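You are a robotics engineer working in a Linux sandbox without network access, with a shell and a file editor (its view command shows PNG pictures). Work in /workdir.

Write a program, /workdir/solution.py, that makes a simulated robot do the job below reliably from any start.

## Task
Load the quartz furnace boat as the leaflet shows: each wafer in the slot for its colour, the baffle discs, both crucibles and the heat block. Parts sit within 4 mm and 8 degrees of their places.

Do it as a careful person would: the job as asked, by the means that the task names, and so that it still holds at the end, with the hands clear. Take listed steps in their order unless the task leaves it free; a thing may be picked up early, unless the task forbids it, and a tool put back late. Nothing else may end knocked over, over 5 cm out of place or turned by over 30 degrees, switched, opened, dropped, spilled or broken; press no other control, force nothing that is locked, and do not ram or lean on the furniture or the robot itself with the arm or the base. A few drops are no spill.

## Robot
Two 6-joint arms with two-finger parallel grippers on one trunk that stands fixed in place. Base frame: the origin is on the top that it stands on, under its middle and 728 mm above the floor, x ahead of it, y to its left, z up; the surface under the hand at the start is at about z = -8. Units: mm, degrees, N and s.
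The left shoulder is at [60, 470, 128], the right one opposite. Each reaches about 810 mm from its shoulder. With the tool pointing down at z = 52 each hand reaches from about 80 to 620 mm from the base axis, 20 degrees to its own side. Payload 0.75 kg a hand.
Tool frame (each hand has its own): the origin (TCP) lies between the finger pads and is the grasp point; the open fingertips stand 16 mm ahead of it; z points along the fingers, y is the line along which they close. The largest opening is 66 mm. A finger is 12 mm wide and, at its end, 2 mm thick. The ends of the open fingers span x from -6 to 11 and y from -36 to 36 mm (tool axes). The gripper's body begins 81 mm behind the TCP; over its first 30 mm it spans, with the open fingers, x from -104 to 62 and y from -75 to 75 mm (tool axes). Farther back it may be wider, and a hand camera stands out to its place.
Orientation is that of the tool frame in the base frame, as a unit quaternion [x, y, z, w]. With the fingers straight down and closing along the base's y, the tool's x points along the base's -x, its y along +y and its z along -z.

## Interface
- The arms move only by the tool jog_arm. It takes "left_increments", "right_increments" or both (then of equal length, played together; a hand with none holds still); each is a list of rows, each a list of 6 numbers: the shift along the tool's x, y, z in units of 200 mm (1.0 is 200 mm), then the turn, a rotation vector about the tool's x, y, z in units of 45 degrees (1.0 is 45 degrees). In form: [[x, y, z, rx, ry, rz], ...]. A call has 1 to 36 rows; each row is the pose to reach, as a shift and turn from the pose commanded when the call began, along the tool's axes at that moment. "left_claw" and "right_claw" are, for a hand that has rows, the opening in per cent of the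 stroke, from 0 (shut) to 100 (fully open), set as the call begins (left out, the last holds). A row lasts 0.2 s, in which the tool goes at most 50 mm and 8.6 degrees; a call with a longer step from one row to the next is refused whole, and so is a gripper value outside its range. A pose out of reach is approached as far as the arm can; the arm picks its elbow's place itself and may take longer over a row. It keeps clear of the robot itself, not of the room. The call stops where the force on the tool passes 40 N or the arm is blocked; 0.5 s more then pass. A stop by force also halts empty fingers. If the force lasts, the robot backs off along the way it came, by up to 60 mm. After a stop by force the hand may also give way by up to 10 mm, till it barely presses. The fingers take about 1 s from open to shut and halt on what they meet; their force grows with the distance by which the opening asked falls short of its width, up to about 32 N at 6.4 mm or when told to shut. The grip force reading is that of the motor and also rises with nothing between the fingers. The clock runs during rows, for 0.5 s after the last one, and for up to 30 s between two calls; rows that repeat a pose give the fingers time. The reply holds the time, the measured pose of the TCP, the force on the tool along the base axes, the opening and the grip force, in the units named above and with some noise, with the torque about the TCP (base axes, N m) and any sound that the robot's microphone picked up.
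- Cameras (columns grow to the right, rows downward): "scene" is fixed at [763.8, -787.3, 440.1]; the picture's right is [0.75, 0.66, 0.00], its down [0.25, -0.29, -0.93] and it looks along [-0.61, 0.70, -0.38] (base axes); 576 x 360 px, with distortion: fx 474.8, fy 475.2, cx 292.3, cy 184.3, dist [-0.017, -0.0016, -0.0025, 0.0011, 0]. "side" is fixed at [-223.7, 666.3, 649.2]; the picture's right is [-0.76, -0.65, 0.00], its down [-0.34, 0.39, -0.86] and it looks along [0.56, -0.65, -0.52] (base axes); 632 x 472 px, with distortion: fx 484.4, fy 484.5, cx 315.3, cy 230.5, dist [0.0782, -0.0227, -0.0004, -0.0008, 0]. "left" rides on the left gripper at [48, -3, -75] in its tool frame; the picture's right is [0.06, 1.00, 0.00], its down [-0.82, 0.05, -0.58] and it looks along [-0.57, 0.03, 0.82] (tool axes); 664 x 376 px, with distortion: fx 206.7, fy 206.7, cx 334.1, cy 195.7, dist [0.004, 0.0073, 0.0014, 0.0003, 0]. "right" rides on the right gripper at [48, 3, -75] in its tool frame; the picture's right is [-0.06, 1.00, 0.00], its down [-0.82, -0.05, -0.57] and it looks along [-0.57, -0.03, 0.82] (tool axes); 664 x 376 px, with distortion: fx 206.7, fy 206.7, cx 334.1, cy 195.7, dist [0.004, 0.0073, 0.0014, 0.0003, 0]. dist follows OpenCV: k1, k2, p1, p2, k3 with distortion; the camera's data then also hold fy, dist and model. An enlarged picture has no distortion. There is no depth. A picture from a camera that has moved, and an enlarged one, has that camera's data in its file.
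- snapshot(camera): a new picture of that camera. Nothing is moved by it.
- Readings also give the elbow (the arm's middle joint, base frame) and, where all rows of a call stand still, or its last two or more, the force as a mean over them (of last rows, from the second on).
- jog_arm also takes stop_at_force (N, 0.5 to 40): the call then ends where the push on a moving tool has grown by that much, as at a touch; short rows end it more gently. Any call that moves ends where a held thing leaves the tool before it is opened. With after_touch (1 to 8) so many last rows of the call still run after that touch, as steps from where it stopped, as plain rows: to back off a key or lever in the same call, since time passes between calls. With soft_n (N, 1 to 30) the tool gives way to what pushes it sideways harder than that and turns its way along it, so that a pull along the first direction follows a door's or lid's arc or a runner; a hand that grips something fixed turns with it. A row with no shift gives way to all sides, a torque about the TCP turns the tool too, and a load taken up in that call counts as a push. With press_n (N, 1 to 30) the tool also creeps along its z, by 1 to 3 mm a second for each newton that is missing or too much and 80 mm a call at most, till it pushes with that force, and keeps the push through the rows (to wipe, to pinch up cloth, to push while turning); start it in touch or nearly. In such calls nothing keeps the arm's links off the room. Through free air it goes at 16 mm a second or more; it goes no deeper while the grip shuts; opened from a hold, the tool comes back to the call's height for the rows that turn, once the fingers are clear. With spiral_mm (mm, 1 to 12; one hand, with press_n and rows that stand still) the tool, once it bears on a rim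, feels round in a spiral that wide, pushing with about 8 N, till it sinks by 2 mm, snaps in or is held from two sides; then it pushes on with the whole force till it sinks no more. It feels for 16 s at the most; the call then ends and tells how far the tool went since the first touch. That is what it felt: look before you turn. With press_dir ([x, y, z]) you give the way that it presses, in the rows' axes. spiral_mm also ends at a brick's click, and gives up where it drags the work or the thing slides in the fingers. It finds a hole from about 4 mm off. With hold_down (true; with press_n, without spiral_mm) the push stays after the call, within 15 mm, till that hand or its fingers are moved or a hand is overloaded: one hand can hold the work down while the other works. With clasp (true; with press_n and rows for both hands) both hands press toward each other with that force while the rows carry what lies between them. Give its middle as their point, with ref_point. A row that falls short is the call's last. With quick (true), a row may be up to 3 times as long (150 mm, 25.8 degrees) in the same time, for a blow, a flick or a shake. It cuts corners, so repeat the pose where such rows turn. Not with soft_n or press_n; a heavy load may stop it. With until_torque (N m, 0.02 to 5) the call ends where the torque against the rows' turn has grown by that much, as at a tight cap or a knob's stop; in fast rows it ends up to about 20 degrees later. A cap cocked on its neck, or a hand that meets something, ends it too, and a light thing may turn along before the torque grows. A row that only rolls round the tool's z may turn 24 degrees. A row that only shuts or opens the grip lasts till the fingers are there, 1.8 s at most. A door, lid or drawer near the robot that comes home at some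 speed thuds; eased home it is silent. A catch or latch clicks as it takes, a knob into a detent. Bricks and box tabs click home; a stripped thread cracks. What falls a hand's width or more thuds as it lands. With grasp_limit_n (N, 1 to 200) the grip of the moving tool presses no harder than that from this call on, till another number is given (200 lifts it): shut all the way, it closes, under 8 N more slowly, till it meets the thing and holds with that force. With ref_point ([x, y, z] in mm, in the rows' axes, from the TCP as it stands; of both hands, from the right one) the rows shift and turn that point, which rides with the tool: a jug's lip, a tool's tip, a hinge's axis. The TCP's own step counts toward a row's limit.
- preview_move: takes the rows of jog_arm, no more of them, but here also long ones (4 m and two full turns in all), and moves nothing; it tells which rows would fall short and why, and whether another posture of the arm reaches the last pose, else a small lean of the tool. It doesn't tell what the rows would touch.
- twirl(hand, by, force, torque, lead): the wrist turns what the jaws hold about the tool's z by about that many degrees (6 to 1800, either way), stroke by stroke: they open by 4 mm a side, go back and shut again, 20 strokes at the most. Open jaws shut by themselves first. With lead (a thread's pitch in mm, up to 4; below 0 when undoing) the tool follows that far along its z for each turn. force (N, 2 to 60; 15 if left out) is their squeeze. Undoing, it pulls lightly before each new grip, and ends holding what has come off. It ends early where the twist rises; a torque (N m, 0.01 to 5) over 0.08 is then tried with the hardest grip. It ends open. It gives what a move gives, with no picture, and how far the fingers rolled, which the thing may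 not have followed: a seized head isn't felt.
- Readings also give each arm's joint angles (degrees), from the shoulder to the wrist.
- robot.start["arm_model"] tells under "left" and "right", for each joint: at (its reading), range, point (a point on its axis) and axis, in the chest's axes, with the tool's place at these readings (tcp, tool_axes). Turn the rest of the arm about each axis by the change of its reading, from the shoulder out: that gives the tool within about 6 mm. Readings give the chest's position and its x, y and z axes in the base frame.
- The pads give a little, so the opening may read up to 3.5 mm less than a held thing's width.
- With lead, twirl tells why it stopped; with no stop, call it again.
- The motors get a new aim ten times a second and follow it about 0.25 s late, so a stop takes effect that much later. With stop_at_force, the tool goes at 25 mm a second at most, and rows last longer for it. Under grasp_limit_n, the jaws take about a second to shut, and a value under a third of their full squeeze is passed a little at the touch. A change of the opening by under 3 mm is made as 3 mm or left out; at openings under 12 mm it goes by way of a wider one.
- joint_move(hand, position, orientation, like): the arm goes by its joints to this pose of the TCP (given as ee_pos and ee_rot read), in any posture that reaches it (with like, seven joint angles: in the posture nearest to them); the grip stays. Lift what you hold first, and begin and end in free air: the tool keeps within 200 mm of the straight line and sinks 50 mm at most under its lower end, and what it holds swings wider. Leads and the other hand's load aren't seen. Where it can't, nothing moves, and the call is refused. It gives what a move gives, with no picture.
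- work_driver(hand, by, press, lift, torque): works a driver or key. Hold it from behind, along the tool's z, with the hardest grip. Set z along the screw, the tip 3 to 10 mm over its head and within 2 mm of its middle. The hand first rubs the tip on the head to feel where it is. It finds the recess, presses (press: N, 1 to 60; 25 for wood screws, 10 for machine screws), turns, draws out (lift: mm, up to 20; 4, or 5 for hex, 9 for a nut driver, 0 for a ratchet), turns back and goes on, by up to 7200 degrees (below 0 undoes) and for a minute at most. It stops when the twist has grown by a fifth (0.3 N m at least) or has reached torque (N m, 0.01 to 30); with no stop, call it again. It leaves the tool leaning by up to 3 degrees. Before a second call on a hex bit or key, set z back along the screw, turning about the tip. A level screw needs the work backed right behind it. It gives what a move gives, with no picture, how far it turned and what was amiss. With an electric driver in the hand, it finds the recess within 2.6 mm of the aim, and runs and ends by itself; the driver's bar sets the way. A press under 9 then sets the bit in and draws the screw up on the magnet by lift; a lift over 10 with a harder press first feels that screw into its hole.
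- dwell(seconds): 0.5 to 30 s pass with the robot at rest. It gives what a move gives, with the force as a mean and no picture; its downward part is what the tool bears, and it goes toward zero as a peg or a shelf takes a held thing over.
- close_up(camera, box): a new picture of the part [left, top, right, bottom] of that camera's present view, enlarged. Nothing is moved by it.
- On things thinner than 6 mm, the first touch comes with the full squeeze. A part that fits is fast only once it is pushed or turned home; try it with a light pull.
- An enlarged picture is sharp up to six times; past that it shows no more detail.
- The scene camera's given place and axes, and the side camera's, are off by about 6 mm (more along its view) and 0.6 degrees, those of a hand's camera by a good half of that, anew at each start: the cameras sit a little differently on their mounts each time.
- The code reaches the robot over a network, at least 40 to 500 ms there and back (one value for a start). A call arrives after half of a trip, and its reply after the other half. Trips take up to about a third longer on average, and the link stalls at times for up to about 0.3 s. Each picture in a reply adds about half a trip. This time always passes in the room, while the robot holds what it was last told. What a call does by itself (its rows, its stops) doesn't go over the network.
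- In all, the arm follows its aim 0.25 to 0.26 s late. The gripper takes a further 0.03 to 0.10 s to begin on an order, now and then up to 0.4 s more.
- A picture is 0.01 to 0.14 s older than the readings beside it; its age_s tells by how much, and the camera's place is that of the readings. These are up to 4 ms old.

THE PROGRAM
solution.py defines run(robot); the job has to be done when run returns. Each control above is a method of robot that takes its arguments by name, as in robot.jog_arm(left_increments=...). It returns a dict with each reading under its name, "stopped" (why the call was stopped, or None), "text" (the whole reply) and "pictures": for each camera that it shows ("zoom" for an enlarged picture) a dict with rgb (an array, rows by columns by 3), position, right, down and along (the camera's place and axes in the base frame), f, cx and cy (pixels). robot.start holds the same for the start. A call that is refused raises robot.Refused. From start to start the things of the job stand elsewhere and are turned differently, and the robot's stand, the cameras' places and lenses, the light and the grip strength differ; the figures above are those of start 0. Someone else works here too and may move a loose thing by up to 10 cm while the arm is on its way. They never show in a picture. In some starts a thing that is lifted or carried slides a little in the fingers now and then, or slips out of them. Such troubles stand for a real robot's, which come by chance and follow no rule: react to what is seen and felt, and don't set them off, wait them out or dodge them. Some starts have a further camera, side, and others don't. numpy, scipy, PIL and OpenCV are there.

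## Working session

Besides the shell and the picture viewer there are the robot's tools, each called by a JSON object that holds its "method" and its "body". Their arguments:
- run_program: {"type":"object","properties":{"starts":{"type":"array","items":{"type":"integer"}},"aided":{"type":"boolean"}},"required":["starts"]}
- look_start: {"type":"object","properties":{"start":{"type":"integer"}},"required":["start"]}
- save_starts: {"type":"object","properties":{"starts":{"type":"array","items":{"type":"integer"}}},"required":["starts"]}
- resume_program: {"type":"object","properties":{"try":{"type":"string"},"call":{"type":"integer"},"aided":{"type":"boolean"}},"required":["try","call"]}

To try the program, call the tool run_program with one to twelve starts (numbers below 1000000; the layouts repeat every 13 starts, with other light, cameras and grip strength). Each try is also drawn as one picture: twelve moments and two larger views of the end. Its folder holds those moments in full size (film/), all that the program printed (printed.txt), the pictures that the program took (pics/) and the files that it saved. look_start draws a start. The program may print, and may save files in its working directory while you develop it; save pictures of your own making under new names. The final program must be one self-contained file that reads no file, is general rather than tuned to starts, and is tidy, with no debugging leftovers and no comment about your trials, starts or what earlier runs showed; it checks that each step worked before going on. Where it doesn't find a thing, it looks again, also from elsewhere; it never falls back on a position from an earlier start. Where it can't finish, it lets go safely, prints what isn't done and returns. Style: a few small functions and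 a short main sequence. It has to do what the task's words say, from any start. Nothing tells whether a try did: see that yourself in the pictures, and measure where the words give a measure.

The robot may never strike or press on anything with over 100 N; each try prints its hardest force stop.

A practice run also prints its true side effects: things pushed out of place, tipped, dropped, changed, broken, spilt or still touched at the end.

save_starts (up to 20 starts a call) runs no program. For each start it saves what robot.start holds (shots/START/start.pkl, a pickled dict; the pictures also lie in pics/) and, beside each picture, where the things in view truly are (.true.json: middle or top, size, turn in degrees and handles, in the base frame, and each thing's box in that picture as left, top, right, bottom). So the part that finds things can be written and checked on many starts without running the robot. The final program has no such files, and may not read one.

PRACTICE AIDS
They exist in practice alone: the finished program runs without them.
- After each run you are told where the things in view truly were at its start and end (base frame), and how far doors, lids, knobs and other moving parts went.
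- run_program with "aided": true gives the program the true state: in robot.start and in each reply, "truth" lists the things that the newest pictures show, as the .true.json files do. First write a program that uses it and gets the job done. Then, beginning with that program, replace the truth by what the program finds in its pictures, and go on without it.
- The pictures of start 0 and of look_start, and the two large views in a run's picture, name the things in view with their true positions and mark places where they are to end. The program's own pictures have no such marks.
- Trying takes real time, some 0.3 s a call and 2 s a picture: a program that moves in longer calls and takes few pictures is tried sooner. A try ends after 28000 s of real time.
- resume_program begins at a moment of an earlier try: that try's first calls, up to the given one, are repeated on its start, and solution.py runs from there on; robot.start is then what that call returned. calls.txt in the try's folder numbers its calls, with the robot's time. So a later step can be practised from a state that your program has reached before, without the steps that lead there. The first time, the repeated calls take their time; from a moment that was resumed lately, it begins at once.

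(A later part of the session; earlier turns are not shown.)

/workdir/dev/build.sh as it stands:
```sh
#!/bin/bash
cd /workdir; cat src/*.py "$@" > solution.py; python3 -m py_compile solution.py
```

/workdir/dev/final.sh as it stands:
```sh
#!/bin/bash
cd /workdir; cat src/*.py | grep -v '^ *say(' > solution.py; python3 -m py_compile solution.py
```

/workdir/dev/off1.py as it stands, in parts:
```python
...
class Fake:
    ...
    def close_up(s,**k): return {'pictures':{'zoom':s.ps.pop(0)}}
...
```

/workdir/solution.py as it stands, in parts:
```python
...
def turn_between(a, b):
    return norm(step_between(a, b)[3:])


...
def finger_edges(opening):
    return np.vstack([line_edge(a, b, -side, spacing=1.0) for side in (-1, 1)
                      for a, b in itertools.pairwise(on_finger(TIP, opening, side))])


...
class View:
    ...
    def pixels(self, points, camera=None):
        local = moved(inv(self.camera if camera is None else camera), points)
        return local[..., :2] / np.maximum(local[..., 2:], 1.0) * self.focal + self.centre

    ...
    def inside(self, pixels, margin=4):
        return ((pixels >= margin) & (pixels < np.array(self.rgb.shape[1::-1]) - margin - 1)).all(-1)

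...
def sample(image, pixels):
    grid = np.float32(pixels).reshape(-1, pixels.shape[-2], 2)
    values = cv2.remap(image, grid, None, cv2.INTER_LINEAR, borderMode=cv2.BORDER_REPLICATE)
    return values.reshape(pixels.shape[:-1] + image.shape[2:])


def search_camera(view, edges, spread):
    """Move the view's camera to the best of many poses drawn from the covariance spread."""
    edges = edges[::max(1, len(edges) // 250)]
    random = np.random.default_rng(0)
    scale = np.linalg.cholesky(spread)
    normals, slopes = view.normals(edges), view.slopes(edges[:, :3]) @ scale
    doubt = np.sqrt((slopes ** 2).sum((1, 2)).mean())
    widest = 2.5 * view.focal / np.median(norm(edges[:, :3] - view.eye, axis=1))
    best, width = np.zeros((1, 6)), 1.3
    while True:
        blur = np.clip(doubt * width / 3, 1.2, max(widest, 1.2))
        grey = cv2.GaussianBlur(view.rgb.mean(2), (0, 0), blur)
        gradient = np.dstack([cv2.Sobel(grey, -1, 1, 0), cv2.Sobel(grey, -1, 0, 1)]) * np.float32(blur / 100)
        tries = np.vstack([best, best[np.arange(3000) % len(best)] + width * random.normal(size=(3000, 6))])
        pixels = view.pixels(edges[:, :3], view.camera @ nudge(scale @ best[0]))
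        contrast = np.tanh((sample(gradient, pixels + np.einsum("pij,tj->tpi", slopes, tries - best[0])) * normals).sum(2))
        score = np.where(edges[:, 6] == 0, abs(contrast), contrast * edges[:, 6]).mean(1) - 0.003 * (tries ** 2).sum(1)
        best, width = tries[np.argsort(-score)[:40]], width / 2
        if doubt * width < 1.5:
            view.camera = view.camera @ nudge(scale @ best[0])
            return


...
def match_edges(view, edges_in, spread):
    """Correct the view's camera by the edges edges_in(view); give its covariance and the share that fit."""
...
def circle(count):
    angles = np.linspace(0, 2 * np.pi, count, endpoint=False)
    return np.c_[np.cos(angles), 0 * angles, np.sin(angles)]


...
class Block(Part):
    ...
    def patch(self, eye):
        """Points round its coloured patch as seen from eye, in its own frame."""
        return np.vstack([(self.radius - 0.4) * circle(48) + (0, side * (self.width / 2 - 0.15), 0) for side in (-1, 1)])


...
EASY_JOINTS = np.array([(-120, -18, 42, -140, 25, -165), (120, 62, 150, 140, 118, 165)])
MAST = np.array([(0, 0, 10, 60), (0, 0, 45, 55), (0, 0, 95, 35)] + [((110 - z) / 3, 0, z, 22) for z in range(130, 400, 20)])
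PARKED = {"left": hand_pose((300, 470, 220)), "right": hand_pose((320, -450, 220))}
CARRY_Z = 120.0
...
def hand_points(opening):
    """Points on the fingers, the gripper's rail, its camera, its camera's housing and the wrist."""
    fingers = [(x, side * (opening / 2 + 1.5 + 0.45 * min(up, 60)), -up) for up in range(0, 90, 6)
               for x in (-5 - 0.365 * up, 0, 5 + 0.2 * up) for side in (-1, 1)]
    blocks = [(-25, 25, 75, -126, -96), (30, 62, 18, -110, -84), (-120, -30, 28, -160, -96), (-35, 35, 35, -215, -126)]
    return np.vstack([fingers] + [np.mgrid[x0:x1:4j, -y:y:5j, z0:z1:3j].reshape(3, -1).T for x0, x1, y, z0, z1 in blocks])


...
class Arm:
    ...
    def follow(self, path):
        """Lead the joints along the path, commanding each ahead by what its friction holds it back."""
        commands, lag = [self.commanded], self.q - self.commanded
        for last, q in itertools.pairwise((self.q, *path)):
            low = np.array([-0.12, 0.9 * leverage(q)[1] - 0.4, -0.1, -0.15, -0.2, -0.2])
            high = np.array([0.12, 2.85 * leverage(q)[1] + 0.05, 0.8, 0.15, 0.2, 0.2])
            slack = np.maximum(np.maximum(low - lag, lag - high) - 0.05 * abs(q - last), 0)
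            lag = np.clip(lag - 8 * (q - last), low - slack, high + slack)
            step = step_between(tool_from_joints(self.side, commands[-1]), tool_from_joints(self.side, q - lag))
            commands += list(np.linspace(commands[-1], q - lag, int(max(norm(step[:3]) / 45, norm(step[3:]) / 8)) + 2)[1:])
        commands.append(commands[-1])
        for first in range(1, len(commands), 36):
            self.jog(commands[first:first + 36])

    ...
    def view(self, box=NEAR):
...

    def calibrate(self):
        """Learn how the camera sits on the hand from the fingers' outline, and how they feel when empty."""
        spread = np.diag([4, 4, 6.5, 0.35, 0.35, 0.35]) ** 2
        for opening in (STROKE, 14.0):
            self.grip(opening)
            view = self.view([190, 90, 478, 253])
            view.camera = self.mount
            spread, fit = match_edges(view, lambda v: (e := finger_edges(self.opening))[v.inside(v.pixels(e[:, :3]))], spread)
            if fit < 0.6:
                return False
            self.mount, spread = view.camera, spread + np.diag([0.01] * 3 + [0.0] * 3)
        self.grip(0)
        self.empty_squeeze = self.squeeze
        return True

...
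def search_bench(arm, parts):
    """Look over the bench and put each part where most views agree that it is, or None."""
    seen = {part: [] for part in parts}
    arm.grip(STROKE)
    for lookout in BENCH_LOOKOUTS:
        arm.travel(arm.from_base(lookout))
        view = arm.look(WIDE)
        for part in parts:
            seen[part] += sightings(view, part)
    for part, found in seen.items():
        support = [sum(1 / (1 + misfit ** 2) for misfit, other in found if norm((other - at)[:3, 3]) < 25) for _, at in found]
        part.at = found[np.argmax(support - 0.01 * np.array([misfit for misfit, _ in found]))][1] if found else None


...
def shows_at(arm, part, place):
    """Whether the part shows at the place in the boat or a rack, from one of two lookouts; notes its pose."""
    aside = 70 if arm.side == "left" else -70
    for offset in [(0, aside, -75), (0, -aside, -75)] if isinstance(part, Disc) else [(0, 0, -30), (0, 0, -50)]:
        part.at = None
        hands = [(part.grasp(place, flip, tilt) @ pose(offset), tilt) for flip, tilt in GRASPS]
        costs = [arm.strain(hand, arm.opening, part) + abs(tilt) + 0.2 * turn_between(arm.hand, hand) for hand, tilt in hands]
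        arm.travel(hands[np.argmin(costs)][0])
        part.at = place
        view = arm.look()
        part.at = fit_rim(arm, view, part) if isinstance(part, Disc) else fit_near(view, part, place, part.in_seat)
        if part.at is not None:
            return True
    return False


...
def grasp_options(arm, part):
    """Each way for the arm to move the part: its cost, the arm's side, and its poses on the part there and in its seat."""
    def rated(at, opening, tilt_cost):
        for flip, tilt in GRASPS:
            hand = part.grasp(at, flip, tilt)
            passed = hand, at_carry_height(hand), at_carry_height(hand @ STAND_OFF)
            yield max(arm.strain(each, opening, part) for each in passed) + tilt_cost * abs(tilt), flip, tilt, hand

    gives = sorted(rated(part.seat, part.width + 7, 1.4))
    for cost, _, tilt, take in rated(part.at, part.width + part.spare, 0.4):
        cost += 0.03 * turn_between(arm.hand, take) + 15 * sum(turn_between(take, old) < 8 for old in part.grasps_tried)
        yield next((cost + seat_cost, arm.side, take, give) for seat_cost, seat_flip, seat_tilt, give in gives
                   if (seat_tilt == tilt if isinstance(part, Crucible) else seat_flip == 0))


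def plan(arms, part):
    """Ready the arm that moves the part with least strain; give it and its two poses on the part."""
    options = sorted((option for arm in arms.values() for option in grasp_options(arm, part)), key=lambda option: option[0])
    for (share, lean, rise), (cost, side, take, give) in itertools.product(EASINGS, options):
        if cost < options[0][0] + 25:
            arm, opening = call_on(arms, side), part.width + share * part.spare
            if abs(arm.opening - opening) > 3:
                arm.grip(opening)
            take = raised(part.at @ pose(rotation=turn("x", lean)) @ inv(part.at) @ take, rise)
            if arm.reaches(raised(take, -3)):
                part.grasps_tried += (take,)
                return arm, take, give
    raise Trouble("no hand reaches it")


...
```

```bash
cd /workdir && cp solution.py dev/before_wrap.py && python3 - <<'E'
import glob
R=[("""        contrast = np.tanh((sample(gradient, pixels + np.einsum("pij,tj->tpi", slopes, tries - best[0])) * normals).sum(2))
""","""        pixels = pixels + np.einsum("pij,tj->tpi", slopes, tries - best[0])
        contrast = np.tanh((sample(gradient, pixels) * normals).sum(2))
"""),
("""        return np.vstack([(self.radius - 0.4) * circle(48) + (0, side * (self.width / 2 - 0.15), 0) for side in (-1, 1)])
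""","""        rim = (self.radius - 0.4) * circle(48)
        return np.vstack([rim + (0, side * (self.width / 2 - 0.15), 0) for side in (-1, 1)])
"""),
("""(0, 0, 95, 35)] + [((110""","""(0, 0, 95, 35)]
                + [((110"""),
("""    return np.vstack([fingers] + [np.mgrid[x0:x1:4j, -y:y:5j, z0:z1:3j].reshape(3, -1).T for x0, x1, y, z0, z1 in blocks])
""","""    grids = [np.mgrid[x0:x1:4j, -y:y:5j, z0:z1:3j].reshape(3, -1).T for x0, x1, y, z0, z1 in blocks]
    return np.vstack([fingers, *grids])
"""),
("""            commands += list(np.linspace(commands[-1], q - lag, int(max(norm(step[:3]) / 45, norm(step[3:]) / 8)) + 2)[1:])
""","""            count = int(max(norm(step[:3]) / 45, norm(step[3:]) / 8)) + 2
            commands += list(np.linspace(commands[-1], q - lag, count)[1:])
"""),
("""            spread, fit = match_edges(view, lambda v: (e := finger_edges(self.opening))[v.inside(v.pixels(e[:, :3]))], spread)
""","""            spread, fit = match_edges(view, self.fingers_in, spread)
"""),
("""    def calibrate(self):
""","""    def fingers_in(self, view):
        edges = finger_edges(self.opening)
        return edges[view.inside(view.pixels(edges[:, :3]))]

    def calibrate(self):
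"""),
("""        support = [sum(1 / (1 + misfit ** 2) for misfit, other in found if norm((other - at)[:3, 3]) < 25) for _, at in found]
        part.at = found[np.argmax(support - 0.01 * np.array([misfit for misfit, _ in found]))][1] if found else None
""","""        support = [sum(1 / (1 + misfit ** 2) for misfit, other in found if norm((other - at)[:3, 3]) < 25) - 0.01 * own
                   for own, at in found]
        part.at = found[np.argmax(support)][1] if found else None
"""),
("""turn_between(arm.hand, hand) for hand, tilt in hands]""","""turn_between(arm.hand, hand)
                 for hand, tilt in hands]"""),
("""        cost += 0.03 * turn_between(arm.hand, take) + 15 * sum(turn_between(take, old) < 8 for old in part.grasps_tried)
""","""        cost += 0.03 * turn_between(arm.hand, take) + 15 * sum(turn_between(take, old) < 8 for old in part.grasps_tried)
"""),
("""    options = sorted((option for arm in arms.values() for option in grasp_options(arm, part)), key=lambda option: option[0])
""","""    options = [option for arm in arms.values() for option in grasp_options(arm, part)]
    options.sort(key=lambda option: option[0])
""")]
F={f:open(f).read() for f in glob.glob('src/*.py')}
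for a,b in R:
    assert sum(s.count(a) for s in F.values())==1,a
    F={f:s.replace(a,b) for f,s in F.items()}
for f,s in F.items(): open(f,'w').write(s)
E
dev/final.sh; awk 'length>120{print FNR": "$0}' solution.py
```

```text
741:         return abs(self.opening + 1.1 - part.width) < 0.8 + 0.08 * part.width and self.squeeze > self.empty_squeeze + 1.4
999:     """Each way for the arm to move the part: its cost, the arm's side, and its poses on the part there and in its seat."""
```

```bash
cd /workdir && python3 - <<'E'
p='src/d_arm.py'; s=open(p).read()
s=s.replace("""        return abs(self.opening + 1.1 - part.width) < 0.8 + 0.08 * part.width and self.squeeze > self.empty_squeeze + 1.4
""","""        as_wide = abs(self.opening + 1.1 - part.width) < 0.8 + 0.08 * part.width
        return as_wide and self.squeeze > self.empty_squeeze + 1.4
"""); open(p,'w').write(s)
p='src/e_job.py'; s=open(p).read()
s=s.replace("Each way for the arm to move the part: its cost, the arm's side, and its poses on the part there and in its seat.","Each way for the arm to move the part: its cost, the arm's side, and the hand's poses to take and seat it."); open(p,'w').write(s)
E
dev/final.sh; awk 'length>120' solution.py; md5sum solution.py
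```

```text
2a5df3b0245223578f6bbb4b647e37d4  solution.py
```

{"method": "run_program", "body": {"starts": [2001,3120,4577,5241,6802,7336,8910,9418,10290,11903,12450,13777]}}

```text
start 2001: the program ran to its end; ended at 603 s after 387 calls; force stops 0; side effects: none; picture: runs/025_start2001/film.png
truly, at the start (base frame, mm): coated wafer middle [254.0, 187.0, 35.0], turned 1.0 degrees; dummy wafer middle [284.0, 187.0, 35.0], turned 1.0 degrees; baffle disc middle [314.0, 188.0, 35.0], turned 1.0 degrees; coated wafer middle [344.0, 188.0, 35.0], turned 1.0 degrees; coated wafer middle [374.0, 189.0, 35.0], turned 1.0 degrees; coated wafer middle [266.0, -423.0, 35.0], turned 1.0 degrees; coated wafer middle [296.0, -423.0, 35.0], turned 1.0 degrees; baffle disc middle [326.0, -422.0, 35.0], turned 1.0 degrees; coated wafer middle [356.0, -421.0, 35.0], turned 1.0 degrees; dummy wafer middle [386.0, -421.0, 35.0], turned 1.0 degrees; sulfur crucible middle [447.0, 23.0, 11.0], turned 35.0 degrees; oxide crucible middle [212.0, -172.0, 11.0], turned 53.0 degrees; heat block middle [499.0, -417.0, 23.0], turned 72.0 degrees; gun chimney middle [291.0, 598.0, 95.0], turned -89.0 degrees; ground shield middle [291.0, 598.0, 55.0], turned -89.0 degrees; eroded target middle [285.0, 427.0, 28.0], turned -89.0 degrees
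truly, at the end (base frame, mm): coated wafer middle [337.0, -209.0, 41.0], turned -90.0 degrees; dummy wafer middle [334.0, -77.0, 41.0], turned -89.0 degrees; baffle disc middle [334.0, -55.0, 41.0], turned -89.0 degrees; coated wafer middle [336.0, -187.0, 41.0], turned -89.0 degrees; coated wafer middle [336.0, -165.0, 41.0], turned -89.0 degrees; coated wafer middle [336.0, -143.0, 41.0], turned -89.0 degrees; coated wafer middle [335.0, -99.0, 41.0], turned -89.0 degrees; baffle disc middle [338.0, -253.0, 41.0], turned -89.0 degrees; coated wafer middle [335.0, -121.0, 41.0], turned -89.0 degrees; dummy wafer middle [337.0, -231.0, 41.0], turned -89.0 degrees; sulfur crucible middle [332.0, 49.0, 23.0], turned 91.0 degrees; oxide crucible middle [333.0, -6.0, 23.0], turned 91.0 degrees; heat block middle [338.0, -292.0, 36.0], turned -89.0 degrees; gun chimney middle [291.0, 598.0, 95.0], turned -89.0 degrees; eroded target middle [285.0, 427.0, 28.0], turned -89.0 degrees; ground shield middle [291.0, 598.0, 55.0], turned -89.0 degrees

start 3120: the program ran to its end; ended at 694 s after 411 calls; force stops 0; side effects: none; picture: runs/025_start3120/film.png
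truly, at the start (base frame, mm): coated wafer middle [220.0, 155.0, 34.0], turned 2.0 degrees; dummy wafer middle [250.0, 156.0, 34.0], turned 2.0 degrees; baffle disc middle [280.0, 158.0, 34.0], turned 2.0 degrees; coated wafer middle [310.0, 159.0, 34.0], turned 2.0 degrees; coated wafer middle [340.0, 160.0, 34.0], turned 2.0 degrees; coated wafer middle [245.0, -454.0, 34.0], turned 2.0 degrees; coated wafer middle [274.0, -453.0, 34.0], turned 2.0 degrees; baffle disc middle [304.0, -452.0, 34.0], turned 2.0 degrees; coated wafer middle [334.0, -451.0, 34.0], turned 2.0 degrees; dummy wafer middle [364.0, -450.0, 34.0], turned 2.0 degrees; sulfur crucible middle [426.0, -138.0, 10.0], turned 95.0 degrees; oxide crucible middle [85.0, 117.0, 10.0], turned -79.0 degrees; heat block middle [214.0, -302.0, 22.0], turned 83.0 degrees; gun chimney middle [249.0, 567.0, 94.0], turned -88.0 degrees; ground shield middle [249.0, 567.0, 54.0], turned -88.0 degrees; eroded target middle [246.0, 396.0, 27.0], turned -88.0 degrees
truly, at the end (base frame, mm): coated wafer middle [311.0, -239.0, 40.0], turned 92.0 degrees; dummy wafer middle [306.0, -107.0, 40.0], turned -88.0 degrees; baffle disc middle [305.0, -85.0, 40.0], turned -88.0 degrees; coated wafer middle [310.0, -216.0, 40.0], turned -88.0 degrees; coated wafer middle [309.0, -195.0, 40.0], turned -88.0 degrees; coated wafer middle [308.0, -173.0, 40.0], turned -88.0 degrees; coated wafer middle [307.0, -129.0, 40.0], turned -88.0 degrees; baffle disc middle [313.0, -282.0, 40.0], turned 92.0 degrees; coated wafer middle [308.0, -151.0, 40.0], turned -88.0 degrees; dummy wafer middle [312.0, -261.0, 40.0], turned -88.0 degrees; sulfur crucible middle [301.0, 19.0, 22.0], turned -87.0 degrees; oxide crucible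 middle [304.0, -37.0, 22.0], turned 92.0 degrees; heat block middle [314.0, -321.0, 35.0], turned -88.0 degrees; gun chimney middle [249.0, 567.0, 94.0], turned -88.0 degrees; ground shield middle [249.0, 567.0, 54.0], turned -88.0 degrees; eroded target middle [246.0, 396.0, 27.0], turned -88.0 degrees

start 4577: the program ran to its end; ended at 609 s after 355 calls; force stops 0; side effects: none; picture: runs/025_start4577/film.png
truly, at the start (base frame, mm): coated wafer middle [216.0, 108.0, 30.0], turned 0.0 degrees; dummy wafer middle [246.0, 108.0, 30.0], turned 0.0 degrees; baffle disc middle [276.0, 108.0, 30.0], turned 0.0 degrees; coated wafer middle [306.0, 108.0, 30.0], turned 0.0 degrees; coated wafer middle [336.0, 108.0, 30.0], turned 0.0 degrees; coated wafer middle [216.0, -502.0, 30.0], turned 0.0 degrees; coated wafer middle [246.0, -502.0, 30.0], turned 0.0 degrees; baffle disc middle [276.0, -502.0, 30.0], turned 0.0 degrees; coated wafer middle [306.0, -502.0, 30.0], turned 0.0 degrees; dummy wafer middle [336.0, -502.0, 30.0], turned 0.0 degrees; sulfur crucible middle [359.0, -197.0, 6.0], turned 2.0 degrees; oxide crucible middle [138.0, 17.0, 6.0], turned 45.0 degrees; heat block middle [490.0, -379.0, 19.0], turned -29.0 degrees; magnetron leaflet middle [630.0, 518.0, 128.0], turned -90.0 degrees; gun chimney middle [261.0, 518.0, 90.0], turned -90.0 degrees; ground shield middle [261.0, 518.0, 51.0], turned -90.0 degrees
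truly, at the end (base frame, mm): coated wafer middle [291.0, -201.0, 36.0], turned 90.0 degrees; dummy wafer middle [291.0, -157.0, 36.0], turned 90.0 degrees; baffle disc middle [291.0, -135.0, 36.0], turned -90.0 degrees; coated wafer middle [291.0, -266.0, 36.0], turned -90.0 degrees; coated wafer middle [291.0, -244.0, 36.0], turned 90.0 degrees; coated wafer middle [291.0, -223.0, 36.0], turned -90.0 degrees; coated wafer middle [291.0, -178.0, 36.0], turned 90.0 degrees; baffle disc middle [291.0, -332.0, 36.0], turned 90.0 degrees; coated wafer middle [291.0, -288.0, 36.0], turned 90.0 degrees; dummy wafer middle [291.0, -310.0, 36.0], turned -90.0 degrees; sulfur crucible middle [292.0, -31.0, 18.0], turned 90.0 degrees; oxide crucible middle [292.0, -86.0, 18.0], turned 90.0 degrees; heat block middle [291.0, -372.0, 32.0], turned -90.0 degrees; gun chimney middle [261.0, 518.0, 90.0], turned -90.0 degrees; ground shield middle [261.0, 518.0, 51.0], turned -90.0 degrees; eroded target middle [251.0, 348.0, 23.0], turned -90.0 degrees

start 5241: the program ran to its end; ended at 670 s after 380 calls; force stops 0; side effects: none; picture: runs/025_start5241/film.png
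truly, at the start (base frame, mm): coated wafer middle [196.0, 229.0, 34.0], turned 0.0 degrees; dummy wafer middle [226.0, 229.0, 34.0], turned 0.0 degrees; baffle disc middle [256.0, 229.0, 34.0], turned 0.0 degrees; coated wafer middle [286.0, 229.0, 34.0], turned 0.0 degrees; coated wafer middle [316.0, 229.0, 34.0], turned 0.0 degrees; coated wafer middle [196.0, -381.0, 34.0], turned 0.0 degrees; coated wafer middle [226.0, -381.0, 34.0], turned 0.0 degrees; baffle disc middle [256.0, -381.0, 34.0], turned 0.0 degrees; coated wafer middle [286.0, -381.0, 34.0], turned 0.0 degrees; dummy wafer middle [316.0, -381.0, 34.0], turned 0.0 degrees; sulfur crucible middle [410.0, 138.0, 10.0], turned -54.0 degrees; oxide crucible middle [63.0, -82.0, 10.0], turned 90.0 degrees; heat block middle [156.0, -54.0, 22.0], turned 78.0 degrees; quartz boat middle [271.0, -76.0, 22.0], turned -90.0 degrees; furnace boat leaflet middle [538.0, -179.0, 132.0], turned -75.0 degrees
truly, at the end (base frame, mm): coated wafer middle [271.0, -79.0, 40.0], turned -90.0 degrees; dummy wafer middle [271.0, -36.0, 40.0], turned -90.0 degrees; baffle disc middle [271.0, -14.0, 40.0], turned -90.0 degrees; coated wafer middle [271.0, -146.0, 40.0], turned -90.0 degrees; coated wafer middle [271.0, -124.0, 40.0], turned -90.0 degrees; coated wafer middle [271.0, -102.0, 40.0], turned 90.0 degrees; coated wafer middle [271.0, -57.0, 40.0], turned -90.0 degrees; baffle disc middle [271.0, -212.0, 40.0], turned -90.0 degrees; coated wafer middle [271.0, -167.0, 40.0], turned -90.0 degrees; dummy wafer middle [271.0, -190.0, 40.0], turned -90.0 degrees; sulfur crucible middle [271.0, 90.0, 22.0], turned 90.0 degrees; oxide crucible middle [270.0, 35.0, 22.0], turned -90.0 degrees; heat block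 middle [271.0, -252.0, 35.0], turned 90.0 degrees; furnace boat leaflet middle [538.0, -179.0, 132.0], turned -75.0 degrees; magnetron leaflet middle [609.0, 639.0, 132.0], turned -90.0 degrees; quartz boat middle [271.0, -76.0, 22.0], turned -90.0 degrees

start 6802: the program ran to its end; ended at 778 s after 376 calls; force stops 0; side effects: none; picture: runs/025_start6802/film.png
truly, at the start (base frame, mm): coated wafer middle [233.0, 187.0, 29.0], turned -1.0 degrees; dummy wafer middle [263.0, 186.0, 29.0], turned -1.0 degrees; baffle disc middle [293.0, 186.0, 29.0], turned -1.0 degrees; coated wafer middle [323.0, 186.0, 29.0], turned -1.0 degrees; coated wafer middle [353.0, 185.0, 29.0], turned -1.0 degrees; coated wafer middle [226.0, -423.0, 29.0], turned -1.0 degrees; coated wafer middle [256.0, -424.0, 29.0], turned -1.0 degrees; baffle disc middle [286.0, -424.0, 29.0], turned -1.0 degrees; coated wafer middle [316.0, -424.0, 29.0], turned -1.0 degrees; dummy wafer middle [346.0, -425.0, 29.0], turned -1.0 degrees; sulfur crucible middle [410.0, 236.0, 5.0], turned 162.0 degrees; oxide crucible middle [206.0, -241.0, 5.0], turned 45.0 degrees; heat block middle [156.0, -154.0, 18.0], turned -32.0 degrees; quartz boat middle [304.0, -119.0, 17.0], turned -91.0 degrees; furnace boat leaflet middle [585.0, -191.0, 127.0], turned -93.0 degrees
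truly, at the end (base frame, mm): coated wafer middle [304.0, -210.0, 35.0], turned -91.0 degrees; dummy wafer middle [305.0, -78.0, 35.0], turned -91.0 degrees; baffle disc middle [305.0, -56.0, 35.0], turned 89.0 degrees; coated wafer middle [304.0, -188.0, 35.0], turned -91.0 degrees; coated wafer middle [304.0, -167.0, 35.0], turned -91.0 degrees; coated wafer middle [304.0, -144.0, 35.0], turned -91.0 degrees; coated wafer middle [305.0, -101.0, 35.0], turned -91.0 degrees; baffle disc middle [303.0, -254.0, 35.0], turned -91.0 degrees; coated wafer middle [305.0, -122.0, 35.0], turned -91.0 degrees; dummy wafer middle [303.0, -232.0, 35.0], turned -91.0 degrees; sulfur crucible middle [306.0, 47.0, 17.0], turned -91.0 degrees; oxide crucible middle [306.0, -8.0, 17.0], turned 89.0 degrees; heat block middle [303.0, -294.0, 30.0], turned -91.0 degrees; eroded target middle [270.0, 426.0, 22.0], turned -91.0 degrees; quartz boat middle [305.0, -119.0, 17.0], turned -91.0 degrees; furnace boat leaflet middle [585.0, -191.0, 127.0], turned -93.0 degrees

start 7336: the program ran to its end; ended at 677 s after 414 calls; force stops 0; side effects: none; picture: runs/025_start7336/film.png
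truly, at the start (base frame, mm): coated wafer middle [201.0, 220.0, 25.0], turned 7.0 degrees; dummy wafer middle [231.0, 223.0, 25.0], turned 7.0 degrees; baffle disc middle [260.0, 227.0, 25.0], turned 7.0 degrees; coated wafer middle [290.0, 231.0, 25.0], turned 7.0 degrees; coated wafer middle [320.0, 235.0, 25.0], turned 7.0 degrees; coated wafer middle [278.0, -386.0, 25.0], turned 7.0 degrees; coated wafer middle [308.0, -382.0, 25.0], turned 7.0 degrees; baffle disc middle [337.0, -378.0, 25.0], turned 7.0 degrees; coated wafer middle [367.0, -374.0, 25.0], turned 7.0 degrees; dummy wafer middle [397.0, -370.0, 25.0], turned 7.0 degrees; sulfur crucible middle [412.0, 190.0, 1.0], turned 117.0 degrees; oxide crucible middle [444.0, 49.0, 1.0], turned -86.0 degrees; heat block middle [477.0, -164.0, 14.0], turned 0.0 degrees; quartz boat middle [314.0, -74.0, 13.0], turned -83.0 degrees; furnace boat leaflet middle [659.0, -127.0, 123.0], turned -79.0 degrees
truly, at the end (base frame, mm): coated wafer middle [314.0, -78.0, 31.0], turned -83.0 degrees; dummy wafer middle [309.0, -34.0, 31.0], turned 97.0 degrees; baffle disc middle [306.0, -12.0, 31.0], turned 97.0 degrees; coated wafer middle [323.0, -143.0, 31.0], turned -83.0 degrees; coated wafer middle [317.0, -99.0, 31.0], turned -83.0 degrees; coated wafer middle [320.0, -122.0, 31.0], turned -83.0 degrees; coated wafer middle [312.0, -56.0, 31.0], turned -83.0 degrees; baffle disc middle [331.0, -209.0, 31.0], turned 97.0 degrees; coated wafer middle [326.0, -165.0, 31.0], turned 97.0 degrees; dummy wafer middle [328.0, -187.0, 31.0], turned -83.0 degrees; sulfur crucible middle [294.0, 91.0, 13.0], turned 97.0 degrees; oxide crucible middle [300.0, 35.0, 13.0], turned -82.0 degrees; heat block middle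 [336.0, -246.0, 27.0], turned -83.0 degrees; eroded target middle [205.0, 462.0, 18.0], turned -83.0 degrees; gun chimney middle [193.0, 632.0, 85.0], turned -83.0 degrees; ground shield middle [193.0, 632.0, 46.0], turned -83.0 degrees

start 8910: the program ran to its end; ended at 626 s after 363 calls; force stops 0; side effects: none; picture: runs/025_start8910/film.png
truly, at the start (base frame, mm): coated wafer middle [232.0, 174.0, 27.0], turned 1.0 degrees; dummy wafer middle [262.0, 174.0, 27.0], turned 1.0 degrees; baffle disc middle [292.0, 175.0, 27.0], turned 1.0 degrees; coated wafer middle [322.0, 175.0, 27.0], turned 1.0 degrees; coated wafer middle [352.0, 176.0, 27.0], turned 1.0 degrees; coated wafer middle [242.0, -436.0, 27.0], turned 1.0 degrees; coated wafer middle [272.0, -436.0, 27.0], turned 1.0 degrees; baffle disc middle [302.0, -435.0, 27.0], turned 1.0 degrees; coated wafer middle [332.0, -435.0, 27.0], turned 1.0 degrees; dummy wafer middle [362.0, -434.0, 27.0], turned 1.0 degrees; sulfur crucible middle [383.0, -148.0, 3.0], turned -15.0 degrees; oxide crucible middle [368.0, 291.0, 3.0], turned 16.0 degrees; heat block middle [572.0, -351.0, 15.0], turned 53.0 degrees; gun chimney middle [271.0, 584.0, 87.0], turned -89.0 degrees; ground shield middle [271.0, 584.0, 47.0], turned -89.0 degrees; eroded target middle [263.0, 414.0, 20.0], turned -89.0 degrees
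truly, at the end (base frame, mm): coated wafer middle [314.0, -222.0, 33.0], turned 91.0 degrees; dummy wafer middle [311.0, -90.0, 33.0], turned -89.0 degrees; baffle disc middle [311.0, -68.0, 33.0], turned -89.0 degrees; coated wafer middle [313.0, -200.0, 33.0], turned -89.0 degrees; coated wafer middle [313.0, -178.0, 33.0], turned -89.0 degrees; coated wafer middle [312.0, -156.0, 33.0], turned 91.0 degrees; coated wafer middle [312.0, -112.0, 33.0], turned -89.0 degrees; baffle disc middle [314.0, -266.0, 33.0], turned 91.0 degrees; coated wafer middle [312.0, -134.0, 33.0], turned -89.0 degrees; dummy wafer middle [314.0, -244.0, 33.0], turned 91.0 degrees; sulfur crucible middle [309.0, 35.0, 15.0], turned 91.0 degrees; oxide crucible middle [310.0, -20.0, 15.0], turned 91.0 degrees; heat block middle [315.0, -304.0, 28.0], turned -89.0 degrees; gun chimney middle [271.0, 584.0, 87.0], turned -89.0 degrees; ground shield middle [271.0, 584.0, 47.0], turned -89.0 degrees; eroded target middle [263.0, 414.0, 20.0], turned -89.0 degrees

start 9418: the program ran to its end; ended at 660 s after 379 calls; force stops 0; side effects: none; picture: runs/025_start9418/film.png
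truly, at the start (base frame, mm): coated wafer middle [220.0, 174.0, 35.0], turned 3.0 degrees; dummy wafer middle [250.0, 175.0, 35.0], turned 3.0 degrees; baffle disc middle [280.0, 177.0, 35.0], turned 3.0 degrees; coated wafer middle [310.0, 178.0, 35.0], turned 3.0 degrees; coated wafer middle [340.0, 179.0, 35.0], turned 3.0 degrees; coated wafer middle [249.0, -436.0, 35.0], turned 3.0 degrees; coated wafer middle [279.0, -434.0, 35.0], turned 3.0 degrees; baffle disc middle [309.0, -433.0, 35.0], turned 3.0 degrees; coated wafer middle [339.0, -431.0, 35.0], turned 3.0 degrees; dummy wafer middle [369.0, -430.0, 35.0], turned 3.0 degrees; sulfur crucible middle [375.0, -131.0, 11.0], turned -25.0 degrees; oxide crucible middle [98.0, -100.0, 11.0], turned 67.0 degrees; heat block middle [160.0, -182.0, 23.0], turned -63.0 degrees; gun chimney middle [245.0, 585.0, 95.0], turned -87.0 degrees; ground shield middle [245.0, 585.0, 55.0], turned -87.0 degrees; eroded target middle [244.0, 415.0, 28.0], turned -87.0 degrees
truly, at the end (base frame, mm): coated wafer middle [314.0, -220.0, 41.0], turned -88.0 degrees; dummy wafer middle [308.0, -88.0, 41.0], turned -87.0 degrees; baffle disc middle [307.0, -66.0, 41.0], turned -87.0 degrees; coated wafer middle [313.0, -198.0, 41.0], turned -87.0 degrees; coated wafer middle [311.0, -154.0, 41.0], turned -87.0 degrees; coated wafer middle [312.0, -175.0, 41.0], turned -87.0 degrees; coated wafer middle [309.0, -109.0, 41.0], turned 93.0 degrees; baffle disc middle [316.0, -263.0, 41.0], turned -87.0 degrees; coated wafer middle [310.0, -131.0, 41.0], turned -87.0 degrees; dummy wafer middle [315.0, -242.0, 41.0], turned 93.0 degrees; sulfur crucible middle [302.0, 38.0, 23.0], turned -87.0 degrees; oxide crucible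 middle [304.0, -17.0, 23.0], turned 93.0 degrees; heat block middle [318.0, -303.0, 36.0], turned -87.0 degrees; gun chimney middle [245.0, 585.0, 95.0], turned -87.0 degrees; ground shield middle [245.0, 585.0, 55.0], turned -87.0 degrees; eroded target middle [244.0, 415.0, 28.0], turned -87.0 degrees

start 10290: the program ran to its end; ended at 665 s after 386 calls; force stops 0; side effects: none; picture: runs/025_start10290/film.png
truly, at the start (base frame, mm): coated wafer middle [245.0, 166.0, 34.0], turned -3.0 degrees; dummy wafer middle [275.0, 165.0, 34.0], turned -3.0 degrees; baffle disc middle [305.0, 163.0, 34.0], turned -3.0 degrees; coated wafer middle [335.0, 162.0, 34.0], turned -3.0 degrees; coated wafer middle [365.0, 160.0, 34.0], turned -3.0 degrees; coated wafer middle [213.0, -443.0, 34.0], turned -3.0 degrees; coated wafer middle [243.0, -444.0, 34.0], turned -3.0 degrees; baffle disc middle [273.0, -446.0, 34.0], turned -3.0 degrees; coated wafer middle [303.0, -447.0, 34.0], turned -3.0 degrees; dummy wafer middle [333.0, -449.0, 34.0], turned -3.0 degrees; sulfur crucible middle [435.0, -236.0, 10.0], turned 118.0 degrees; oxide crucible middle [126.0, -223.0, 10.0], turned 83.0 degrees; heat block middle [363.0, -269.0, 22.0], turned -39.0 degrees; gun chimney middle [312.0, 574.0, 94.0], turned -93.0 degrees; ground shield middle [312.0, 574.0, 54.0], turned -93.0 degrees; eroded target middle [293.0, 404.0, 27.0], turned -93.0 degrees
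truly, at the end (base frame, mm): coated wafer middle [299.0, -234.0, 39.0], turned 87.0 degrees; dummy wafer middle [306.0, -103.0, 39.0], turned -93.0 degrees; baffle disc middle [307.0, -81.0, 39.0], turned -93.0 degrees; coated wafer middle [300.0, -212.0, 39.0], turned -93.0 degrees; coated wafer middle [301.0, -190.0, 39.0], turned -94.0 degrees; coated wafer middle [302.0, -169.0, 39.0], turned 87.0 degrees; coated wafer middle [305.0, -125.0, 40.0], turned 87.0 degrees; baffle disc middle [297.0, -278.0, 40.0], turned -93.0 degrees; coated wafer middle [304.0, -146.0, 40.0], turned -93.0 degrees; dummy wafer middle [298.0, -256.0, 40.0], turned -93.0 degrees; sulfur crucible middle [312.0, 23.0, 22.0], turned -93.0 degrees; oxide crucible middle [310.0, -33.0, 22.0], turned 87.0 degrees; heat block middle [295.0, -317.0, 35.0], turned -93.0 degrees; gun chimney middle [312.0, 574.0, 94.0], turned -93.0 degrees; ground shield middle [312.0, 574.0, 54.0], turned -93.0 degrees; eroded target middle [293.0, 404.0, 27.0], turned -93.0 degrees

start 11903: the program ran to its end; ended at 648 s after 380 calls; force stops 0; side effects: none; picture: runs/025_start11903/film.png
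truly, at the start (base frame, mm): coated wafer middle [238.0, 156.0, 29.0], turned -3.0 degrees; dummy wafer middle [268.0, 155.0, 29.0], turned -3.0 degrees; baffle disc middle [298.0, 153.0, 29.0], turned -3.0 degrees; coated wafer middle [328.0, 152.0, 29.0], turned -3.0 degrees; coated wafer middle [358.0, 151.0, 29.0], turned -3.0 degrees; coated wafer middle [210.0, -453.0, 29.0], turned -3.0 degrees; coated wafer middle [240.0, -455.0, 29.0], turned -3.0 degrees; baffle disc middle [270.0, -456.0, 29.0], turned -3.0 degrees; coated wafer middle [300.0, -457.0, 29.0], turned -3.0 degrees; dummy wafer middle [330.0, -459.0, 29.0], turned -3.0 degrees; sulfur crucible middle [373.0, -185.0, 5.0], turned -125.0 degrees; oxide crucible middle [209.0, -239.0, 5.0], turned -93.0 degrees; heat block middle [445.0, -542.0, 18.0], turned -102.0 degrees; gun chimney middle [302.0, 564.0, 89.0], turned -93.0 degrees; ground shield middle [302.0, 564.0, 49.0], turned -93.0 degrees; eroded target middle [284.0, 394.0, 22.0], turned -93.0 degrees
truly, at the end (base frame, mm): coated wafer middle [295.0, -244.0, 35.0], turned -93.0 degrees; dummy wafer middle [294.0, -266.0, 35.0], turned 87.0 degrees; baffle disc middle [302.0, -90.0, 35.0], turned -93.0 degrees; coated wafer middle [296.0, -222.0, 35.0], turned -93.0 degrees; coated wafer middle [298.0, -178.0, 35.0], turned -93.0 degrees; coated wafer middle [297.0, -200.0, 35.0], turned -93.0 degrees; coated wafer middle [300.0, -134.0, 35.0], turned 87.0 degrees; baffle disc middle [293.0, -287.0, 35.0], turned 87.0 degrees; coated wafer middle [299.0, -155.0, 35.0], turned 87.0 degrees; dummy wafer middle [301.0, -112.0, 35.0], turned 87.0 degrees; sulfur crucible middle [307.0, 15.0, 17.0], turned -93.0 degrees;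 oxide crucible middle [304.0, -42.0, 17.0], turned 87.0 degrees; heat block middle [291.0, -327.0, 30.0], turned -93.0 degrees; gun chimney middle [302.0, 564.0, 89.0], turned -93.0 degrees; ground shield middle [302.0, 564.0, 49.0], turned -93.0 degrees; eroded target middle [284.0, 394.0, 22.0], turned -93.0 degrees
coated wafer of slot 5: it is not in the fingers

start 12450: the program ran to its end; ended at 740 s after 412 calls; force stops 0; side effects: none; picture: runs/025_start12450/film.png
truly, at the start (base frame, mm): coated wafer middle [231.0, 129.0, 31.0], turned -4.0 degrees; dummy wafer middle [261.0, 127.0, 31.0], turned -4.0 degrees; baffle disc middle [291.0, 125.0, 31.0], turned -4.0 degrees; coated wafer middle [321.0, 123.0, 31.0], turned -4.0 degrees; coated wafer middle [351.0, 121.0, 31.0], turned -4.0 degrees; coated wafer middle [192.0, -480.0, 31.0], turned -4.0 degrees; coated wafer middle [222.0, -482.0, 31.0], turned -4.0 degrees; baffle disc middle [252.0, -484.0, 31.0], turned -4.0 degrees; coated wafer middle [282.0, -485.0, 31.0], turned -4.0 degrees; dummy wafer middle [312.0, -487.0, 31.0], turned -4.0 degrees; sulfur crucible middle [154.0, -167.0, 7.0], turned 109.0 degrees; oxide crucible middle [351.0, -253.0, 7.0], turned 133.0 degrees; heat block middle [395.0, -337.0, 20.0], turned -119.0 degrees; gun chimney middle [303.0, 535.0, 91.0], turned -94.0 degrees; ground shield middle [303.0, 535.0, 52.0], turned -94.0 degrees; eroded target middle [282.0, 366.0, 24.0], turned -94.0 degrees
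truly, at the end (base frame, mm): coated wafer middle [281.0, -272.0, 37.0], turned -94.0 degrees; dummy wafer middle [290.0, -140.0, 37.0], turned -94.0 degrees; baffle disc middle [291.0, -118.0, 37.0], turned 86.0 degrees; coated wafer middle [283.0, -250.0, 37.0], turned -94.0 degrees; coated wafer middle [284.0, -228.0, 37.0], turned -94.0 degrees; coated wafer middle [285.0, -206.0, 37.0], turned 86.0 degrees; coated wafer middle [288.0, -162.0, 37.0], turned -94.0 degrees; baffle disc middle [278.0, -316.0, 37.0], turned -94.0 degrees; coated wafer middle [287.0, -184.0, 37.0], turned 86.0 degrees; dummy wafer middle [280.0, -293.0, 37.0], turned 86.0 degrees; sulfur crucible middle [298.0, -15.0, 19.0], turned 86.0 degrees; oxide crucible middle [295.0, -71.0, 19.0], turned -94.0 degrees; heat block middle [276.0, -356.0, 32.0], turned 86.0 degrees; gun chimney middle [303.0, 535.0, 91.0], turned -94.0 degrees; ground shield middle [303.0, 535.0, 52.0], turned -94.0 degrees; eroded target middle [282.0, 366.0, 24.0], turned -94.0 degrees

start 13777: the program ran to its end; ended at 801 s after 467 calls; force stops 0; side effects: none; picture: runs/025_start13777/film.png
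truly, at the start (base frame, mm): coated wafer middle [219.0, 115.0, 29.0], turned 3.0 degrees; dummy wafer middle [249.0, 117.0, 29.0], turned 3.0 degrees; baffle disc middle [279.0, 119.0, 29.0], turned 3.0 degrees; coated wafer middle [309.0, 120.0, 29.0], turned 3.0 degrees; coated wafer middle [339.0, 122.0, 29.0], turned 3.0 degrees; coated wafer middle [252.0, -494.0, 29.0], turned 3.0 degrees; coated wafer middle [282.0, -492.0, 29.0], turned 3.0 degrees; baffle disc middle [312.0, -491.0, 29.0], turned 3.0 degrees; coated wafer middle [342.0, -489.0, 29.0], turned 3.0 degrees; dummy wafer middle [372.0, -487.0, 29.0], turned 3.0 degrees; sulfur crucible middle [154.0, 61.0, 5.0], turned 41.0 degrees; oxide crucible middle [441.0, 201.0, 5.0], turned 41.0 degrees; heat block middle [466.0, -194.0, 18.0], turned -66.0 degrees; gun chimney middle [242.0, 527.0, 89.0], turned -87.0 degrees; ground shield middle [242.0, 527.0, 50.0], turned -87.0 degrees; magnetron leaflet middle [611.0, 547.0, 127.0], turned -87.0 degrees
truly, at the end (base frame, mm): coated wafer middle [311.0, -189.0, 35.0], turned 93.0 degrees; dummy wafer middle [309.0, -145.0, 35.0], turned -87.0 degrees; baffle disc middle [307.0, -123.0, 35.0], turned 93.0 degrees; coated wafer middle [314.0, -255.0, 35.0], turned 93.0 degrees; coated wafer middle [313.0, -233.0, 35.0], turned 93.0 degrees; coated wafer middle [312.0, -211.0, 35.0], turned -87.0 degrees; coated wafer middle [310.0, -167.0, 35.0], turned -87.0 degrees; baffle disc middle [318.0, -321.0, 35.0], turned 93.0 degrees; coated wafer middle [316.0, -277.0, 35.0], turned 93.0 degrees; dummy wafer middle [317.0, -299.0, 35.0], turned -87.0 degrees; sulfur crucible middle [301.0, -20.0, 17.0], turned 93.0 degrees; oxide crucible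 middle [305.0, -75.0, 17.0], turned -87.0 degrees; heat block middle [320.0, -361.0, 31.0], turned 93.0 degrees; gun chimney middle [242.0, 527.0, 89.0], turned -87.0 degrees; ground shield middle [242.0, 527.0, 50.0], turned -87.0 degrees; eroded target middle [241.0, 357.0, 22.0], turned -87.0 degrees
oxide crucible: the left arm stopped in row 9 (left hand): the held thing left the tool; the commanded pose is now the measured one
oxide crucible: it is not in the fingers
sulfur crucible: the right arm stopped in row 5 (right hand): the held thing left the tool; the commanded pose is now the measured one
sulfur crucible: it is not in the fingers
```

```bash
cd /workdir; cp solution.py dev/final_025.py; sed -n 68,100p runs/025_start11903/calls.txt | tr '\n' ';'; ls runs/025_start11903/pics | grep png | sed -n 30,52p | tr '\n' ' '; cat dev/mont.py; grep -h "squeeze .* 1.0 " runs/02[234]*/dev.txt | awk '{print $6-$7}' | sort -n | awk '{a[NR]=$1}END{print NR,a[1],a[2],a[3],a[5],a[10],a[int(NR/100)],a[int(NR/10)],a[int(NR/2)]}'; grep -H "squeeze .* 1.0 " runs/02[1234]*/dev.txt | awk '$6-$7<3' | cut -c1-90 | head -20
```

```text
68 124.9 s jog_arm;69 126.9 s jog_arm;70 129.6 s jog_arm;71 129.7 s close_up;72 131.7 s jog_arm;73 131.8 s preview_move;74 139.6 s jog_arm;75 139.7 s close_up;76 141.8 s jog_arm;77 141.9 s close_up;78 143.6 s jog_arm;79 145.6 s jog_arm;80 146.6 s jog_arm;81 148.6 s jog_arm;82 156.6 s jog_arm;83 164.4 s jog_arm;84 167.8 s jog_arm;85 167.8 s close_up;86 171.1 s jog_arm;87 171.2 s close_up;88 178.3 s jog_arm;89 178.4 s close_up;90 180.3 s jog_arm;91 180.4 s preview_move;92 183.8 s jog_arm;93 183.8 s close_up;94 185.9 s jog_arm;95 186.0 s close_up;96 187.7 s jog_arm;97 189.7 s jog_arm;98 197.1 s jog_arm;99 197.2 s close_up;100 198.8 s jog_arm;093_zoom.png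 095_zoom.png 106_zoom.png 108_zoom.png 111_zoom.png 115_zoom.png 117_zoom.png 122_zoom.png 125_zoom.png 127_zoom.png 131_zoom.png 137_zoom.png 139_zoom.png 142_zoom.png 146_zoom.png 149_zoom.png 151_zoom.png 155_zoom.png 160_zoom.png 162_zoom.png 164_zoom.png 170_zoom.png 172_zoom.png import sys,cv2,numpy as np
out,cols,w=sys.argv[1],int(sys.argv[2]),int(sys.argv[3])
ims=[cv2.imread(f) for f in sys.argv[4:]]
ims=[cv2.resize(i,(w,int(i.shape[0]*w/i.shape[1])),interpolation=cv2.INTER_CUBIC if w>i.shape[1] else cv2.INTER_AREA) for i in ims]
for i,f in zip(ims,sys.argv[4:]): cv2.putText(i,f.split('/')[-1][:-4],(3,14),0,0.5,(0,0,255),1)
h=max(i.shape[0] for i in ims)
ims=[np.pad(i,((0,h-i.shape[0]),(0,0),(0,0))) for i in ims]
while len(ims)%cols: ims.append(np.zeros_like(ims[0]))
cv2.imwrite(out,np.vstack([np.hstack(ims[i:i+cols]) for i in range(0,len(ims),cols)]))
1308 2.9 3 3 3.1 3.2 3.3 3.8 5.1
runs/021_start22/dev.txt:[41 80s] squeeze right 1.0 19.1 16.3 1.17
runs/021_start22/dev.txt:[42 82s] squeeze right 1.0 19.2 16.3 1.18
runs/021_start22/dev.txt:[44 90s] squeeze right 1.0 18.9 16.3 1.16
runs/021_start22/dev.txt:[46 92s] squeeze right 1.0 18.5 16.3 1.13
runs/021_start22/dev.txt:[48 95s] squeeze right 1.0 19.0 16.3 1.17
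runs/021_start22/dev.txt:[62 122s] squeeze right 1.0 19.2 16.3 1.18
runs/021_start22/dev.txt:[66 132s] squeeze right 1.0 19.1 16.3 1.17
runs/021_start22/dev.txt:[73 138s] squeeze right 1.0 19.0 16.3 1.17
runs/021_start22/dev.txt:[75 142s] squeeze right 1.0 18.8 16.3 1.15
runs/021_start22/dev.txt:[91 172s] squeeze right 1.0 18.8 16.3 1.15
runs/021_start22/dev.txt:[93 180s] squeeze right 1.0 18.9 16.3 1.16
runs/021_start22/dev.txt:[95 182s] squeeze right 1.0 18.7 16.3 1.15
runs/021_start22/dev.txt:[101 189s] squeeze right 1.0 19.2 16.3 1.18
runs/021_start22/dev.txt:[143 225s] squeeze right 1.0 19.0 16.3 1.17
runs/021_start22/dev.txt:[145 232s] squeeze right 1.0 19.1 16.3 1.17
runs/021_start22/dev.txt:[147 234s] squeeze right 1.0 19.1 16.3 1.17
runs/021_start22/dev.txt:[164 264s] squeeze right 1.0 19.1 16.3 1.17
runs/021_start22/dev.txt:[167 273s] squeeze right 1.0 19.1 16.3 1.17
runs/021_start22/dev.txt:[169 275s] squeeze right 1.0 18.5 16.3 1.13
runs/021_start22/dev.txt:[186 306s] squeeze right 1.0 19.0 16.3 1.17
```

```bash
cd /workdir && P=runs/025_start11903/pics; python3 dev/mont.py dev/a.png 3 440 $P/075_zoom.png $P/077_zoom.png $P/085_zoom.png $P/089_zoom.png $P/093_zoom.png $P/095_zoom.png; dev/build.sh dev/hooks.py
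```

```text
[ WARN:0@0.007] global loadsave.cpp:275 findDecoder imread_('runs/025_start11903/pics/075_zoom.png'): can't open/read file: check file path/integrity
[ WARN:0@0.007] global loadsave.cpp:275 findDecoder imread_('runs/025_start11903/pics/077_zoom.png'): can't open/read file: check file path/integrity
[ WARN:0@0.007] global loadsave.cpp:275 findDecoder imread_('runs/025_start11903/pics/085_zoom.png'): can't open/read file: check file path/integrity
[ WARN:0@0.007] global loadsave.cpp:275 findDecoder imread_('runs/025_start11903/pics/089_zoom.png'): can't open/read file: check file path/integrity
Traceback (most recent call last):
  File "/workdir/dev/mont.py", line 4, in <module>
    ims=[cv2.resize(i,(w,int(i.shape[0]*w/i.shape[1])),interpolation=cv2.INTER_CUBIC if w>i.shape[1] else cv2.INTER_AREA) for i in ims]
                             ^^^^^^^
AttributeError: 'NoneType' object has no attribute 'shape'
```

View /workdir/dev/a.png

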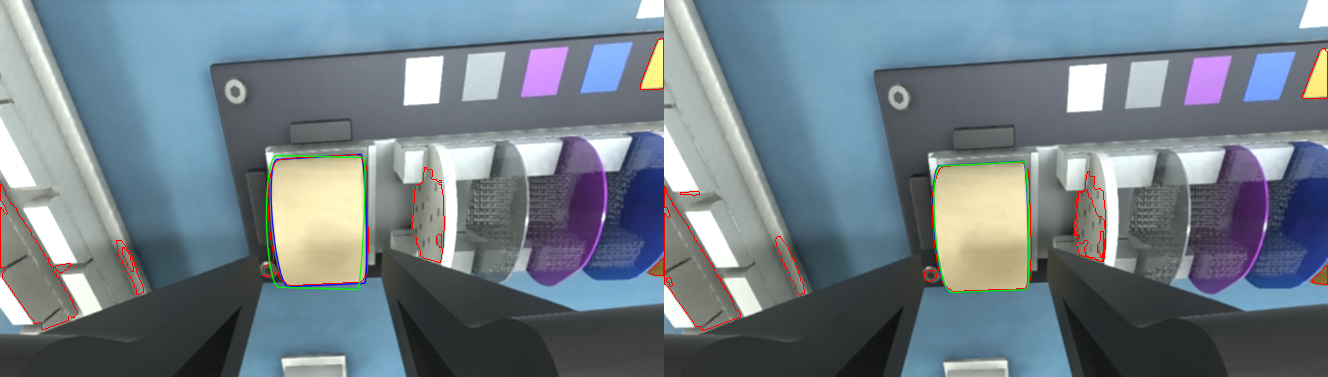

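```bash
cd /workdir && cat > solution.py <<'E'
def run(robot):
    s = robot.start
    print({k: s[k] for k in s if 'opening' in k or 'gripper' in k or 'ee_pos' in k}, s.get('stopped'))
    for side in ('left', 'right'):
        r = robot.close_up(camera=side, box=[133, 0, 535, 228])
        print([(t['name'], t['centre']) for t in r['truth'] if 'coated' in t['name']])
    for i in range(6):
        r = robot.dwell(seconds=0.5); print([r[k] for k in r if 'opening' in k or 'gripper' in k])
E
```

```text
(no output)
```

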